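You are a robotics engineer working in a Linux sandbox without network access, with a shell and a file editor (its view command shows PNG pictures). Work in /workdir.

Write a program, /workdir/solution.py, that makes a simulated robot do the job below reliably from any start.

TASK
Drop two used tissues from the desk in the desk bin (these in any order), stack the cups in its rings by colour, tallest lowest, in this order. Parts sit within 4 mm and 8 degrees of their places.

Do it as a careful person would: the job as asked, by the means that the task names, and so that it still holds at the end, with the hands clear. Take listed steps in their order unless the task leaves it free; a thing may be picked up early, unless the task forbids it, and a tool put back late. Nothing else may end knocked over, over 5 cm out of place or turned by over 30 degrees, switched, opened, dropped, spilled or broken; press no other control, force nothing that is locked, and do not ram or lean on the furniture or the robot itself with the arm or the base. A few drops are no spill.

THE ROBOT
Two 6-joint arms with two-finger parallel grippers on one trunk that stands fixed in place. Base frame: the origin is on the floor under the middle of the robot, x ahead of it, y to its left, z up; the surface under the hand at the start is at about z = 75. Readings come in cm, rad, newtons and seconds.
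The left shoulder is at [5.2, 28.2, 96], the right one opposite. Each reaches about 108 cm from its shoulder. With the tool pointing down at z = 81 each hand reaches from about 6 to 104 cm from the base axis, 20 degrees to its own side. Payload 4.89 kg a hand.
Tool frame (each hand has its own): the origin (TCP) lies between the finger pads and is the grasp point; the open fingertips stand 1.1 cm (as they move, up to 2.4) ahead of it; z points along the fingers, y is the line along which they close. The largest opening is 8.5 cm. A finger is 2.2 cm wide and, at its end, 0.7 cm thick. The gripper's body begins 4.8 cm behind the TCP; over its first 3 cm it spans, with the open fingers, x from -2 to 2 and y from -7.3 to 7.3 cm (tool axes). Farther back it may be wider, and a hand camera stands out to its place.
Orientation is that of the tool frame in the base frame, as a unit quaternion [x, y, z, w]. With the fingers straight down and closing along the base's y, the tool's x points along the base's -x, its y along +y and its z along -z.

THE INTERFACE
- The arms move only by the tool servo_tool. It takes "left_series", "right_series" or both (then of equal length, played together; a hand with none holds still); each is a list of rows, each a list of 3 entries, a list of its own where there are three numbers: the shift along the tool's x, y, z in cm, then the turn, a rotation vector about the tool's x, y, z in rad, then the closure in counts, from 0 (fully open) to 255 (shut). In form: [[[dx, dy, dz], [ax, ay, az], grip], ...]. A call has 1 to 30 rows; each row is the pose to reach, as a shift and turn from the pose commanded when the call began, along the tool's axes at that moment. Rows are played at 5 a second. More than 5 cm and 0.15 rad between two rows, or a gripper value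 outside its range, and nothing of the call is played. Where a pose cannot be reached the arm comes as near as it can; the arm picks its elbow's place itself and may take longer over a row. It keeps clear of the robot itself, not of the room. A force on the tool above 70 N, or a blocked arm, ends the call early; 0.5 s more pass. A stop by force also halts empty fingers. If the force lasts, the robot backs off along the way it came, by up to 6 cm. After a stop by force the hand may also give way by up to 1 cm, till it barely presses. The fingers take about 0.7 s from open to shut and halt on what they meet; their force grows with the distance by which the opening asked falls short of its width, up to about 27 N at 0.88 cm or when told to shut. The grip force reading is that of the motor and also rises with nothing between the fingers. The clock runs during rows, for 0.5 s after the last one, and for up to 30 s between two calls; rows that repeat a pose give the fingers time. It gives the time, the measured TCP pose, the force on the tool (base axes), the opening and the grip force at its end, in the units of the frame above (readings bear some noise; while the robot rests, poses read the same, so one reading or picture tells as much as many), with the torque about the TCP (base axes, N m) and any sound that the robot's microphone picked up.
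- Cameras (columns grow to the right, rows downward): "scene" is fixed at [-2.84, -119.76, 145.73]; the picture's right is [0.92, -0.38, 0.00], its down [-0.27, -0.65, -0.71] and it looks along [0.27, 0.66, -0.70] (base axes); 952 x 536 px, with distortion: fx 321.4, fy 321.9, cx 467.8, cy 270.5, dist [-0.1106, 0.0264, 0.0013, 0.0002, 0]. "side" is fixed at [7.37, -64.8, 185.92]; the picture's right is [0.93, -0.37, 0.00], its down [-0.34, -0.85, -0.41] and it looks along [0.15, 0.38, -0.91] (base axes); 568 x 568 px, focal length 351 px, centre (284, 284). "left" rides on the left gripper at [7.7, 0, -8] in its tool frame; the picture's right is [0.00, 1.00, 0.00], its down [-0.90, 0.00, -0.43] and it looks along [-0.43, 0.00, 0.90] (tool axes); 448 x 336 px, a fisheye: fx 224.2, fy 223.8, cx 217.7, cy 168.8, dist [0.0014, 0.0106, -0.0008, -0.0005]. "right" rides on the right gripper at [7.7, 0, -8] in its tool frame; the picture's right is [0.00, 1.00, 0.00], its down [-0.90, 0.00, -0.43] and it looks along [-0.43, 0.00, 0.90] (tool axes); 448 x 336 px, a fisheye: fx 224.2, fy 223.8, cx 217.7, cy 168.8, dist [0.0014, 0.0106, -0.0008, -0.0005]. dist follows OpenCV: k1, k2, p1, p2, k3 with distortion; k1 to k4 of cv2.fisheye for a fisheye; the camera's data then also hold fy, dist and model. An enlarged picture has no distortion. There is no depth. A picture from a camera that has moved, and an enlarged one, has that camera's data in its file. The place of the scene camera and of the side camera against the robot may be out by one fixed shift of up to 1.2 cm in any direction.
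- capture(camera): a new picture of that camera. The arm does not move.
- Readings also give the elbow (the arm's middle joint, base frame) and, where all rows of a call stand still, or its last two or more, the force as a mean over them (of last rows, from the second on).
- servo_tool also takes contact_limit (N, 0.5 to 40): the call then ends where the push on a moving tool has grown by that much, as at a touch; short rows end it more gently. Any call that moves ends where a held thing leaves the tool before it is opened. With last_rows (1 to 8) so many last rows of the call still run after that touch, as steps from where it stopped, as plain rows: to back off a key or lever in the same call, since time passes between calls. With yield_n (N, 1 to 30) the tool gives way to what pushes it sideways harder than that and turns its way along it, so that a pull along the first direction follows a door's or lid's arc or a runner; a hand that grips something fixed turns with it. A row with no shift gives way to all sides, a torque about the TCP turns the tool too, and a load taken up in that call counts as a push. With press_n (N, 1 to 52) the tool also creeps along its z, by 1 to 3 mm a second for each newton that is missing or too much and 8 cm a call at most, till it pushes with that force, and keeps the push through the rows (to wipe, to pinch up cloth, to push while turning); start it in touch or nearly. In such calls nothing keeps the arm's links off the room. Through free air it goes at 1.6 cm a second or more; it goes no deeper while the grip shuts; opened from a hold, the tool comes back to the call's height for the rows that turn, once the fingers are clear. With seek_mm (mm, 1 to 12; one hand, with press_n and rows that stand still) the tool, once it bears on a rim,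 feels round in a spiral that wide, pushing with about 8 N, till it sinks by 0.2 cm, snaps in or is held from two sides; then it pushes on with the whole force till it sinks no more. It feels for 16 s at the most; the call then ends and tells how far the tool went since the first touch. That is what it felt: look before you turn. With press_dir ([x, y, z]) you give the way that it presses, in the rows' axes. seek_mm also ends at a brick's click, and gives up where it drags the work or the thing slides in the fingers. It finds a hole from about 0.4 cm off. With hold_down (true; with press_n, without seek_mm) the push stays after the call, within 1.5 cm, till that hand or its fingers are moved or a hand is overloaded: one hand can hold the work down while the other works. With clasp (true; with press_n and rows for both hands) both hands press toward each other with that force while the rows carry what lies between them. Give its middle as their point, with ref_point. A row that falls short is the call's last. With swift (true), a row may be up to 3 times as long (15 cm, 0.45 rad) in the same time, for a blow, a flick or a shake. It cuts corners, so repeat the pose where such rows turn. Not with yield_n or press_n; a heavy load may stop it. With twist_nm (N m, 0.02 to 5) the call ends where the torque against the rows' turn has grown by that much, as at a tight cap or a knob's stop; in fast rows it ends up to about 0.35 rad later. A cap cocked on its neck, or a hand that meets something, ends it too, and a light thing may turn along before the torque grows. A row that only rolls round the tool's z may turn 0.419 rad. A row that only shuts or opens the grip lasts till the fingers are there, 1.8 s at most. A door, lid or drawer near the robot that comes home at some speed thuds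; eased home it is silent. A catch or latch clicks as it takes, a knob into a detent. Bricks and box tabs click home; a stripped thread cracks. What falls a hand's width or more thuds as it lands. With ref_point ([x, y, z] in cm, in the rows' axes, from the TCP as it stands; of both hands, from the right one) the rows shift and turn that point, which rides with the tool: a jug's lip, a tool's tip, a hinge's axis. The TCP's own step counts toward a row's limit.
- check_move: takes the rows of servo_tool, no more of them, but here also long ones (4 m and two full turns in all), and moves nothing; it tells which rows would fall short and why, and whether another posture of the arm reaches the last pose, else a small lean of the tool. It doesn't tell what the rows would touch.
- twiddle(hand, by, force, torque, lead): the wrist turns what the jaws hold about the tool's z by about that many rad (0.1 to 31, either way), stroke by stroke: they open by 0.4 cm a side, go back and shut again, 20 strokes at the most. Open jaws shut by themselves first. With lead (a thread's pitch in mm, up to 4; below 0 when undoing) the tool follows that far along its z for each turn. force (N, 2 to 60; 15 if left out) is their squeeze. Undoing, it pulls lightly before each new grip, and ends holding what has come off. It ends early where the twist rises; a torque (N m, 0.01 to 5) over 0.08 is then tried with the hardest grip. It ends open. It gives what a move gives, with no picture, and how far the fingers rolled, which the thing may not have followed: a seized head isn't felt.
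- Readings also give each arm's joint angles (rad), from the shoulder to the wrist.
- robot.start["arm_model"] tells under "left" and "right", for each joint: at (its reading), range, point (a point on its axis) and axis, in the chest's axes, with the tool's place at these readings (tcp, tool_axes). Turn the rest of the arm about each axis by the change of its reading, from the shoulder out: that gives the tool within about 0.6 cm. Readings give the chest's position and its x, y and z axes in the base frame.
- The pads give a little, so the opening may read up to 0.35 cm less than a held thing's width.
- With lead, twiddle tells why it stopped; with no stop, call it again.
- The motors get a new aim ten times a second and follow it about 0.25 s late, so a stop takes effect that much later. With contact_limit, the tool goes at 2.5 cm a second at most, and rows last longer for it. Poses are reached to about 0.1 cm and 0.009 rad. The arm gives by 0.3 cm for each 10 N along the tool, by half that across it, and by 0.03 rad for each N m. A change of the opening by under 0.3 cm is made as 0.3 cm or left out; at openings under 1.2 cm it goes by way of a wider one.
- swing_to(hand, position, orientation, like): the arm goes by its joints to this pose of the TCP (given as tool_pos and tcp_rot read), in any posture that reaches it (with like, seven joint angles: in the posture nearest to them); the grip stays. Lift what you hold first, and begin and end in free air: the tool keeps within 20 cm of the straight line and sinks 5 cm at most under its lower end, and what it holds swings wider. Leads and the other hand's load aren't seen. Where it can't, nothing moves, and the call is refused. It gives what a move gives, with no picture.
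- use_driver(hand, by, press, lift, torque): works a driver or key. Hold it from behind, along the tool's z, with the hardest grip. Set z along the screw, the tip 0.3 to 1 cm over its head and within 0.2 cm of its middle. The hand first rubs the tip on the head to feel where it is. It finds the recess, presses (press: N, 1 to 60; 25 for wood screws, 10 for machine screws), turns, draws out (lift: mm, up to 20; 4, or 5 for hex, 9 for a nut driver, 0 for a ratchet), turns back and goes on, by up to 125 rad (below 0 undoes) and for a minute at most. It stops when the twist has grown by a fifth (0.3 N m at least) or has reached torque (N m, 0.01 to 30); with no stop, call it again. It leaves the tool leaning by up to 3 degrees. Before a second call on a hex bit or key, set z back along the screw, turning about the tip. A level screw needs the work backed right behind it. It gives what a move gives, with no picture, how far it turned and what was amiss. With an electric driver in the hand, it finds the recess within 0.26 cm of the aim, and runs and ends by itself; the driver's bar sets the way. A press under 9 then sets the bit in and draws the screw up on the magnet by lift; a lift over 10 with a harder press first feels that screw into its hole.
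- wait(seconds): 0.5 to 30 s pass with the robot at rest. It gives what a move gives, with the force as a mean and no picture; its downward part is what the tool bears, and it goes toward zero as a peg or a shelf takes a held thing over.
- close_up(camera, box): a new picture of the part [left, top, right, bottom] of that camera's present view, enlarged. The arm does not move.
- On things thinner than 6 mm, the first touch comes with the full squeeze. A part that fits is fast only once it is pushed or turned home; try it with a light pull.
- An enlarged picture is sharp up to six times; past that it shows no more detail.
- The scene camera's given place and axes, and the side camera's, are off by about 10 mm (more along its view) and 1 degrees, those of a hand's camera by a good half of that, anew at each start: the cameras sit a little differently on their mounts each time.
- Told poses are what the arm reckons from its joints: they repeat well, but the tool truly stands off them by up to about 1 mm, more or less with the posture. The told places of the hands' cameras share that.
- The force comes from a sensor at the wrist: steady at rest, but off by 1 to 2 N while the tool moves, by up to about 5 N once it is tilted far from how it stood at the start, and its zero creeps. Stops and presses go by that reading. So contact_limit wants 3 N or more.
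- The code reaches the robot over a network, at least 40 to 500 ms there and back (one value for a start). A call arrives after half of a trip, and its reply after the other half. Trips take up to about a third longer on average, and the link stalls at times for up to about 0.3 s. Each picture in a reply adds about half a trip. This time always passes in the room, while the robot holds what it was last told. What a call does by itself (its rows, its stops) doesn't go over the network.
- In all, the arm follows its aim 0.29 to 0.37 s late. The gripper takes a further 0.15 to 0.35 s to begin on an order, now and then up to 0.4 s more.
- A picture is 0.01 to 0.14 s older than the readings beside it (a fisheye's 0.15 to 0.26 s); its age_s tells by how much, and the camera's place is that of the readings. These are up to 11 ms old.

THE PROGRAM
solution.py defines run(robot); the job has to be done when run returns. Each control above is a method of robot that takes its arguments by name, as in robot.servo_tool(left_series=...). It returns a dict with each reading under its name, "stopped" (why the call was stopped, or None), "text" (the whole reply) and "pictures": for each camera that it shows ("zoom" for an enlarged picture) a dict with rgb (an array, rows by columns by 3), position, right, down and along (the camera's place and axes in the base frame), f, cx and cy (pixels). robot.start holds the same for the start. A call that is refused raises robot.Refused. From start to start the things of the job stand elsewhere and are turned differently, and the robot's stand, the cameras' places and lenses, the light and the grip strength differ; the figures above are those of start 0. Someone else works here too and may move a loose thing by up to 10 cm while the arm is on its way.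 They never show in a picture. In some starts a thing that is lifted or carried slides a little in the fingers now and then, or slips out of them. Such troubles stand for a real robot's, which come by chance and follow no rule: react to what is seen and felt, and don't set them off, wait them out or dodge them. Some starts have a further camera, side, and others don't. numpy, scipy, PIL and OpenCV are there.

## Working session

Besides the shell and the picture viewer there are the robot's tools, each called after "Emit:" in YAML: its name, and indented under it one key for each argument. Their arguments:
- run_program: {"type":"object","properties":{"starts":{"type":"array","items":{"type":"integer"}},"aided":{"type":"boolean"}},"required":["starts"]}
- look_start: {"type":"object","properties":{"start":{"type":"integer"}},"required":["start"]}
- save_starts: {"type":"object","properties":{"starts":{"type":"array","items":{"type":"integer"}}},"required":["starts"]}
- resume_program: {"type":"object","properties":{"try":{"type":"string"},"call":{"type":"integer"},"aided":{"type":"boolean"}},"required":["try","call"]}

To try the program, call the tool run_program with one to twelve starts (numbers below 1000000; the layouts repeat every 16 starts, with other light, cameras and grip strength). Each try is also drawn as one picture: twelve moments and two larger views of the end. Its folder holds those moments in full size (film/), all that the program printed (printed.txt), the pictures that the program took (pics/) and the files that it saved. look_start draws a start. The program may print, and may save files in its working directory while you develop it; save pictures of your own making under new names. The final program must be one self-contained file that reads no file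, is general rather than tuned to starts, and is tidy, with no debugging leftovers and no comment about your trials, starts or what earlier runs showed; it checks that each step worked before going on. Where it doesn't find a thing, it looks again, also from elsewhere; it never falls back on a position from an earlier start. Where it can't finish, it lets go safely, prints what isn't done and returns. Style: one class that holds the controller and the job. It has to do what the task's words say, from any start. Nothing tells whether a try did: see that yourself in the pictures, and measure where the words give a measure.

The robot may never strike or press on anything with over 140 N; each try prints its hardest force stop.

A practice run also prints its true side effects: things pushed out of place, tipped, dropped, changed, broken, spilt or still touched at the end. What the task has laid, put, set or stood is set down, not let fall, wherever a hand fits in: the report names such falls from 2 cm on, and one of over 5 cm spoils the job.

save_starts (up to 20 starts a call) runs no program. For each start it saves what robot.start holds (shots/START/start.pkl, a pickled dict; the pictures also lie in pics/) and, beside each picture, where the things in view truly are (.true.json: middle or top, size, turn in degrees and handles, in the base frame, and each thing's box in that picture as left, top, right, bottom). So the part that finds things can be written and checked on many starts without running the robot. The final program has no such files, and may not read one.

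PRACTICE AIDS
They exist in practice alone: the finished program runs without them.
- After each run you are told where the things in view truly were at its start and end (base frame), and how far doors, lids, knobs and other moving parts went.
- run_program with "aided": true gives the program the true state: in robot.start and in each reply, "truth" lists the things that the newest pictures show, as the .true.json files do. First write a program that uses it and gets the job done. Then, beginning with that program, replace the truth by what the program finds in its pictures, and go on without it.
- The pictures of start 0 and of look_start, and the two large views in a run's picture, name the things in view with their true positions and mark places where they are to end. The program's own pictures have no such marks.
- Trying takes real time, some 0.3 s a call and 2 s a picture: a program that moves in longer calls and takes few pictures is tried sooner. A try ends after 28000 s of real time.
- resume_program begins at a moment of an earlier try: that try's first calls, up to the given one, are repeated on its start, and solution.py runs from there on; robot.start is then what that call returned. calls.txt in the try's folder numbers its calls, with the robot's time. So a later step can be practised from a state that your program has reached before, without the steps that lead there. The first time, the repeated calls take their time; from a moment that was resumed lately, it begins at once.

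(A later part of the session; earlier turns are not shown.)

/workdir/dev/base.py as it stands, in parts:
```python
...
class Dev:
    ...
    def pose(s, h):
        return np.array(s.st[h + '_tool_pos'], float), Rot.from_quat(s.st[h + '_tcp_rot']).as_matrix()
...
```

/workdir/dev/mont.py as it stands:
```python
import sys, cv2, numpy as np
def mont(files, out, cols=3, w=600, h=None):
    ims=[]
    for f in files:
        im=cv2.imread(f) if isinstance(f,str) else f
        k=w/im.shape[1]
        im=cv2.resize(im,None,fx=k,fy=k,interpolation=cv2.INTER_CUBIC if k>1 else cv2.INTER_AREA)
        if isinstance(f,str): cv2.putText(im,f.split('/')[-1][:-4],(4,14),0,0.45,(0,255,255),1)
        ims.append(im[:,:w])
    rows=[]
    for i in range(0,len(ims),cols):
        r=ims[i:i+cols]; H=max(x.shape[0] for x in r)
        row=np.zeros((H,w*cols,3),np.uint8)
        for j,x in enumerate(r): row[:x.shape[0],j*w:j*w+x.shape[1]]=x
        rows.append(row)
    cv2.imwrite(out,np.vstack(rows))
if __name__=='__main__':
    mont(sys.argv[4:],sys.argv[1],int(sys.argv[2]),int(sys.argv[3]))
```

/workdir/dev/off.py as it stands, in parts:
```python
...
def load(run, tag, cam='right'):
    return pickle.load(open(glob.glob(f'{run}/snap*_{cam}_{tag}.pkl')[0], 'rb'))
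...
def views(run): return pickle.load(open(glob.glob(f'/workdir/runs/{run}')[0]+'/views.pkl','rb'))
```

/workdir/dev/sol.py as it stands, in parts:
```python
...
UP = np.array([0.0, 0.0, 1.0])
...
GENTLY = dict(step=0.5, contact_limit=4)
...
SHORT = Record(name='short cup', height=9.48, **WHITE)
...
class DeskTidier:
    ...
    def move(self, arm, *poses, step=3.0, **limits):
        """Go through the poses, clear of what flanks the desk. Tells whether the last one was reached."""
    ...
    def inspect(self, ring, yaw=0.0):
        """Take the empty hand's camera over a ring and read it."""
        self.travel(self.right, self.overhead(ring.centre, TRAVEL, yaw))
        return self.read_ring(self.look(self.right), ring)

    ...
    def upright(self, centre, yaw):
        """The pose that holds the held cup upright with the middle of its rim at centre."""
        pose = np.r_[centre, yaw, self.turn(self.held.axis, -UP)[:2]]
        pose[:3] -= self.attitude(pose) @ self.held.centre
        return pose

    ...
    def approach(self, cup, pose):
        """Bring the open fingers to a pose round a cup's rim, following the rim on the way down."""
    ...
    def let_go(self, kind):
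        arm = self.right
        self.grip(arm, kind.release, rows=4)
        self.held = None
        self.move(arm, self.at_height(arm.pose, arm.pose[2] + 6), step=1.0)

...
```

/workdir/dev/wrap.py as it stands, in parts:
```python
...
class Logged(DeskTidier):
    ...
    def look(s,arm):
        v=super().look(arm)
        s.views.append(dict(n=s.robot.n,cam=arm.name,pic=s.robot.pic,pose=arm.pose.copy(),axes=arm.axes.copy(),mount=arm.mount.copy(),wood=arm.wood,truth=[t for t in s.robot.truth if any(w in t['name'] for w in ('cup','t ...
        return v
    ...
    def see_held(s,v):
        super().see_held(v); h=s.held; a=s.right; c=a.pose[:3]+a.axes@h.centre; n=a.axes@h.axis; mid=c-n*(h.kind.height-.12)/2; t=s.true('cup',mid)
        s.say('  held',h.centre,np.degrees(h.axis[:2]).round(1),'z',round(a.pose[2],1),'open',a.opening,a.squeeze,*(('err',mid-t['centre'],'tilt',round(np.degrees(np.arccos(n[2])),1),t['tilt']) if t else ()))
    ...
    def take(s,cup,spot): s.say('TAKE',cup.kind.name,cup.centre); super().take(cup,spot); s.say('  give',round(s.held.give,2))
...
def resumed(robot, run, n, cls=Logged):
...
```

Emit:
resume_program:
  try: "015_start29"
  call: 127
  aided: true

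```text
start 29: the program ran to its end; ended at 304 s after 27 calls; force stops 0; side effects: none; picture: runs/022_start29/film.png
truly, at the start (base frame, cm): used tissue middle [37.9, 36.3, 76.1], its own corners [[29.7, 44.1, 75.0], [33.8, 34.2, 77.0], [44.5, 29.6, 78.5], [42.5, 39.7, 78.3]], 69% lying open; desk bin middle [48.7, 12.9, 79.9], turned 13.0 degrees; used tissue middle [39.0, 54.4, 76.1], its own corners [[33.3, 58.0, 79.3], [32.9, 47.5, 75.2], [46.3, 48.8, 78.4], [46.3, 62.1, 75.0]], 75% lying open; tall used paper cup middle [47.5, -8.0, 80.8], turned 76.0 degrees; short used paper cup middle [36.2, -23.7, 79.8], turned 169.0 degrees; used coffee cup middle [35.6, -8.6, 78.0], turned -85.0 degrees; used coffee cup middle [51.7, -23.7, 78.0], turned -67.0 degrees; used coffee cup middle [40.9, -34.5, 78.0], turned -79.0 degrees; large notebook cover middle [63.0, 31.7, 75.7], turned to 1.1 degrees (shut 0.0, open 175.0); large notebook middle [61.8, 31.5, 75.3], turned -115.0 degrees; earbud case lid middle [76.4, 33.0, 77.1], turned to -0.0 degrees (shut 0.0, open 105.0); bottle cap middle [75.5, -23.7, 94.0], turned -90.0 degrees; earbud case middle [76.5, 33.0, 75.7], turned -78.0 degrees; ctrl key middle [76.8, 25.2, 76.6], slid to -0.0 (shut 0.0, open 0.1); fn key middle [76.8, 23.1, 76.6], slid to -0.0 (shut 0.0, open 0.1); wet wipe middle [77.8, 51.1, 80.4], its own corners [[71.5, 46.7, 80.3], [70.7, 53.7, 80.7], [84.2, 55.1, 80.7], [84.9, 48.1, 80.3]], 36% lying open
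truly, at the end (base frame, cm): used tissue middle [43.6, 9.7, 77.4], its own corners [[34.6, 14.7, 76.2], [39.4, 9.5, 76.9], [47.1, 3.7, 78.5], [49.0, 11.2, 77.9]], 43% lying open; desk bin middle [48.7, 12.9, 79.9], turned 13.0 degrees; used tissue middle [43.9, 13.8, 78.5], its own corners [[37.7, 13.8, 80.1], [40.1, 7.7, 79.2], [49.5, 13.3, 82.0], [49.1, 19.9, 76.5]], 42% lying open; tall used paper cup middle [58.2, 20.1, 81.9], turned 67.0 degrees; short used paper cup middle [58.1, 20.1, 85.5], turned 180.0 degrees; used coffee cup middle [35.6, -8.6, 78.0], turned -85.0 degrees; used coffee cup middle [51.7, -23.7, 78.0], turned -67.0 degrees; used coffee cup middle [40.9, -34.5, 78.0], turned -79.0 degrees; large notebook cover middle [63.0, 31.7, 75.7], turned to 1.1 degrees (shut 0.0, open 175.0); large notebook middle [61.8, 31.5, 75.3], turned -115.0 degrees; click pad middle [71.8, 12.4, 76.6], slid to -0.0 (shut 0.0, open 0.1); lock key middle [76.8, 21.2, 76.6], slid to -0.0 (shut 0.0, open 0.1); alt key middle [76.8, 19.3, 76.6], slid to -0.0 (shut 0.0, open 0.1); fn key middle [76.8, 23.1, 76.6], slid to -0.0 (shut 0.0, open 0.1); ctrl key middle [76.8, 25.2, 76.6], slid to -0.0 (shut 0.0, open 0.1); space key middle [76.9, 12.5, 76.6], slid to -0.0 (shut 0.0, open 0.1)
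truly, parts that move: large notebook cover turns from 0 (shut) to 175 (open) degrees: 1.1 at the start, 1 to 1.1 on the way, 1.1 at the end; earbud case lid turns from 0 (shut) to 105 (open) degrees: -0 at the start, -0 to -0 on the way, -0 at the end; ctrl key slides from 0 (shut) to 1 (open) mm: -0 at the start, -0 to -0 on the way, -0 at the end; fn key slides from 0 (shut) to 1 (open) mm: -0 at the start, -0 to -0 on the way, -0 at the end; lock key slides from 0 (shut) to 1 (open) mm: -0 at the start, -0 to -0 on the way, -0 at the end; click pad slides from 0 (shut) to 1 (open) mm: -0 at the start, -0 to -0 on the way, -0 at the end; small notebook cover turns from 0 (shut) to 175 (open) degrees: -0 at the start, -0 to -0 on the way, -0 at the end; space key slides from 0 (shut) to 1 (open) mm: -0 at the start, -0 to -0 on the way, -0 at the end
start [([58.1, 20.1, 81.9], 67.0), ([58.1, 20.1, 85.8], 170.0)] d 3.9 -9.5 8.21
taken [([58.2, 20.1, 81.9], 67.0), ([58.1, 20.0, 85.8], 170.0)] d 3.9 -9.5 7.04
lifted [([58.1, 20.1, 81.9], 67.0), ([58.1, 20.0, 86.9], 170.0)] d 5.0 -9.5 6.84
waited [([58.1, 20.1, 81.9], 67.0), ([58.1, 20.0, 86.9], 170.0)] d 5.0 -9.5 6.84
turned [([58.1, 20.1, 81.9], 67.0), ([58.1, 20.0, 87.0], -179.0)] d 5.1 1.5 6.84
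lowered [([58.2, 20.1, 81.9], 67.0), ([58.1, 20.0, 85.5], -179.0)] d 3.6 1.5 6.91
free [([58.2, 20.1, 81.9], 67.0), ([58.1, 20.1, 85.5], 180.0)] d 3.6 0.5 8.21
later [([58.2, 20.1, 81.9], 67.0), ([58.1, 20.1, 85.5], 180.0)] d 3.6 0.5 8.21
```

```bash
cd /workdir; cat > solution.py <<'E'
import sys; sys.path.insert(0,'/workdir/dev')
from wrap import *
def run(robot):
    J=resumed(robot,'015_start29',127); arm=J.right; ring=J.rings[0]; z0=ring.rim.centre[2]
    def tr():
        v=J.look(arm); T=[t for t in J.robot.truth if 'paper' in t['name']]
        return v,round(T[1]['centre'][2]-T[0]['centre'][2],1),round((T[1]['yaw']-T[0]['yaw']+11.25)%22.5-11.25,1)
    J.inspect(ring)
    for want in (11,9.5,8,6.5,5,-10,-8.5,-7,3):
        cup=Record(kind=SHORT,centre=ring.rim.centre.copy(),axis=UP); pose=np.r_[cup.centre-.7*UP,0,0,0]
        J.approach(cup,pose); J.take(cup,(0,0)); p=arm.pose.copy(); d0=tr()[2]
        tw=np.radians(want-d0)
        J.move(arm,p+[0,0,1.2,0,0,0],p+[0,0,1.2,tw,0,0],step=.5); v,_,d1=tr(); J.see_held(v)
        J.move(arm,J.upright(np.r_[cup.centre[:2],z0+2.62-.25],arm.pose[3]),**GENTLY); v,h2,d2=tr(); J.see_held(v); zh=(arm.pose[:3]+arm.axes@J.held.centre)[2]
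        J.let_go(SHORT); J.inspect(ring); _,h3,d3=tr()
        print(d1,'pushed',h2,d2,'held',round(zh-z0,2),'free',h3,d3,'measured',round(ring.rim.centre[2]-z0,2))
E
```

```text
(no output)
```

Emit:
resume_program:
  try: "015_start29"
  call: 127
  aided: true

```text
start 29: the program ran to its end; ended at 511 s after 207 calls; force stops 0; side effects: none; picture: runs/023_start29/film.png
truly, at the start (base frame, cm): used tissue middle [37.9, 36.3, 76.1], its own corners [[29.7, 44.1, 75.0], [33.8, 34.2, 77.0], [44.5, 29.6, 78.5], [42.5, 39.7, 78.3]], 69% lying open; desk bin middle [48.7, 12.9, 79.9], turned 13.0 degrees; used tissue middle [39.0, 54.4, 76.1], its own corners [[33.3, 58.0, 79.3], [32.9, 47.5, 75.2], [46.3, 48.8, 78.4], [46.3, 62.1, 75.0]], 75% lying open; tall used paper cup middle [47.5, -8.0, 80.8], turned 76.0 degrees; short used paper cup middle [36.2, -23.7, 79.8], turned 169.0 degrees; used coffee cup middle [35.6, -8.6, 78.0], turned -85.0 degrees; used coffee cup middle [51.7, -23.7, 78.0], turned -67.0 degrees; used coffee cup middle [40.9, -34.5, 78.0], turned -79.0 degrees; large notebook cover middle [63.0, 31.7, 75.7], turned to 1.1 degrees (shut 0.0, open 175.0); large notebook middle [61.8, 31.5, 75.3], turned -115.0 degrees; earbud case lid middle [76.4, 33.0, 77.1], turned to -0.0 degrees (shut 0.0, open 105.0); bottle cap middle [75.5, -23.7, 94.0], turned -90.0 degrees; earbud case middle [76.5, 33.0, 75.7], turned -78.0 degrees; ctrl key middle [76.8, 25.2, 76.6], slid to -0.0 (shut 0.0, open 0.1); fn key middle [76.8, 23.1, 76.6], slid to -0.0 (shut 0.0, open 0.1); wet wipe middle [77.8, 51.1, 80.4], its own corners [[71.5, 46.7, 80.3], [70.7, 53.7, 80.7], [84.2, 55.1, 80.7], [84.9, 48.1, 80.3]], 36%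 lying open
truly, at the end (base frame, cm): used tissue middle [43.6, 9.7, 77.4], its own corners [[34.6, 14.7, 76.2], [39.4, 9.5, 76.9], [47.1, 3.7, 78.5], [49.0, 11.1, 77.9]], 43% lying open; desk bin middle [48.7, 12.9, 79.9], turned 13.0 degrees; used tissue middle [44.0, 13.8, 78.5], its own corners [[37.8, 13.7, 80.1], [40.1, 7.7, 79.2], [49.5, 13.3, 82.0], [49.1, 19.9, 76.5]], 42% lying open; tall used paper cup middle [58.4, 20.2, 81.9], turned 59.0 degrees; short used paper cup middle [58.3, 20.2, 85.5], turned 171.0 degrees; used coffee cup middle [35.6, -8.6, 78.0], turned -85.0 degrees; used coffee cup middle [51.7, -23.7, 78.0], turned -67.0 degrees; used coffee cup middle [40.9, -34.5, 78.0], turned -79.0 degrees; click pad middle [71.8, 12.4, 76.6], slid to -0.0 (shut 0.0, open 0.1); lock key middle [76.8, 21.2, 76.6], slid to -0.0 (shut 0.0, open 0.1); alt key middle [76.8, 19.3, 76.6], slid to -0.0 (shut 0.0, open 0.1); fn key middle [76.8, 23.1, 76.6], slid to -0.0 (shut 0.0, open 0.1); ctrl key middle [76.8, 25.2, 76.6], slid to -0.0 (shut 0.0, open 0.1); letter z key middle [78.6, 21.2, 76.6], slid to -0.0 (shut 0.0, open 0.1); letter x key middle [78.6, 19.3, 76.6], slid to -0.0 (shut 0.0, open 0.1); letter c key middle [78.7, 17.4, 76.6], slid to -0.0 (shut 0.0, open 0.1)
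truly, parts that move: large notebook cover turns from 0 (shut) to 175 (open) degrees: 1.1 at the start, 1 to 1.1 on the way, 1.1 at the end; earbud case lid turns from 0 (shut) to 105 (open) degrees: -0 at the start, -0 to -0 on the way, -0 at the end; ctrl key slides from 0 (shut) to 1 (open) mm: -0 at the start, -0 to -0 on the way, -0 at the end; fn key slides from 0 (shut) to 1 (open) mm: -0 at the start, -0 to -0 on the way, -0 at the end; click pad slides from 0 (shut) to 1 (open) mm: -0 at the start, -0 to -0 on the way, -0 at the end; lock key slides from 0 (shut) to 1 (open) mm: -0 at the start, -0 to -0 on the way, -0 at the end; alt key slides from 0 (shut) to 1 (open) mm: -0 at the start, -0 to -0 on the way, -0 at the end; letter z key slides from 0 (shut) to 1 (open) mm: -0 at the start, -0 to -0 on the way, -0 at the end
10.5 pushed 4.1 10.5 held 3.3 free 4.2 10.5 measured 3.16
10.5 pushed 4.1 10.5 held 3.28 free 4.2 10.5 measured 3.2
8.5 pushed 3.9 8.5 held 2.97 free 4.0 8.5 measured 2.94
6.5 pushed 3.6 3.5 held 2.8 free 3.7 2.5 measured 2.65
3.5 pushed 3.5 1.5 held 2.65 free 3.6 0.5 measured 2.55
-1.5 pushed 3.6 0.5 held 2.74 free 3.6 0.5 measured 2.59
-0.5 pushed 3.5 0.5 held 2.91 free 3.6 0.5 measured 2.6
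-0.5 pushed 3.6 -0.5 held 2.75 free 3.6 -0.5 measured 2.55
0.5 pushed 3.5 -0.5 held 2.94 free 3.6 -0.5 measured 2.58
```

```bash
cd /workdir/dev; cat > t2.py <<'E'
from off import *
import sys,re
for run in sorted(glob.glob('/workdir/runs/'+sys.argv[1])):
    z={}
    for l in open(run+'/log.txt'):
        m=re.search(r'#(\d+) .*ring (\w+) level (\d) .*\] ([\d.]+)',l)
        if m: z.setdefault((m[2],int(m[3])),float(m[4]))
    V=pickle.load(open(run+'/views.pkl','rb'))
    T=[t for t in V[-1]['truth'] if 'coffee' in t['name']]; T.sort(key=lambda t:t['centre'][2])
    g=lambda c,k: round(z.get((c,k+1),np.nan)-z.get((c,k),np.nan),2)
    print(run[-7:],'white',z.get(('white',1)),g('white',1),'brown',z.get(('brown',1)),g('brown',1),g('brown',2),'true',[t['centre'][2] for t in T],[round((b['yaw']-a['yaw']+11.25)%22.5-11.25) for a,b in zip(T,T[1:])])
E
python3 t2.py '01[25]_*'
```

```text
start18 white 87.23 2.65 brown 81.75 2.23 2.29 true [78.8, 81.1, 83.3] [0, 0]
start19 white 87.3 3.05 brown 82.07 2.31 2.24 true [79.2, 81.5, 83.7] [0, 0]
start20 white 87.16 2.85 brown 81.65 2.46 nan true [77.6, 78.8, 81.2] [4, 5]
start23 white 87.17 2.67 brown 81.76 2.34 2.42 true [78.9, 81.2, 83.6] [2, 4]
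start20 white 87.19 2.69 brown 81.72 2.29 2.25 true [78.8, 81.1, 83.4] [2, 0]
start25 white 87.4 2.74 brown 81.9 2.33 2.31 true [79.0, 81.3, 83.7] [0, -2]
start26 white 87.2 2.63 brown 81.82 2.46 2.49 true [79.0, 81.5, 83.9] [-6, 8]
start27 white 87.16 2.73 brown 81.67 2.22 2.3 true [78.8, 81.1, 83.3] [0, 0]
start28 white 87.19 2.58 brown 81.68 nan nan true [77.6, 78.0, 78.8] [-6, -4]
start29 white 87.6 2.91 brown 82.06 2.48 2.39 true [79.2, 81.6, 84.0] [-2, -2]
start30 white 87.21 2.81 brown 81.66 2.44 2.45 true [78.8, 81.1, 83.6] [0, -8]
start31 white 87.22 2.94 brown 81.76 2.25 2.2 true [78.8, 81.1, 83.3] [0, 0]
```

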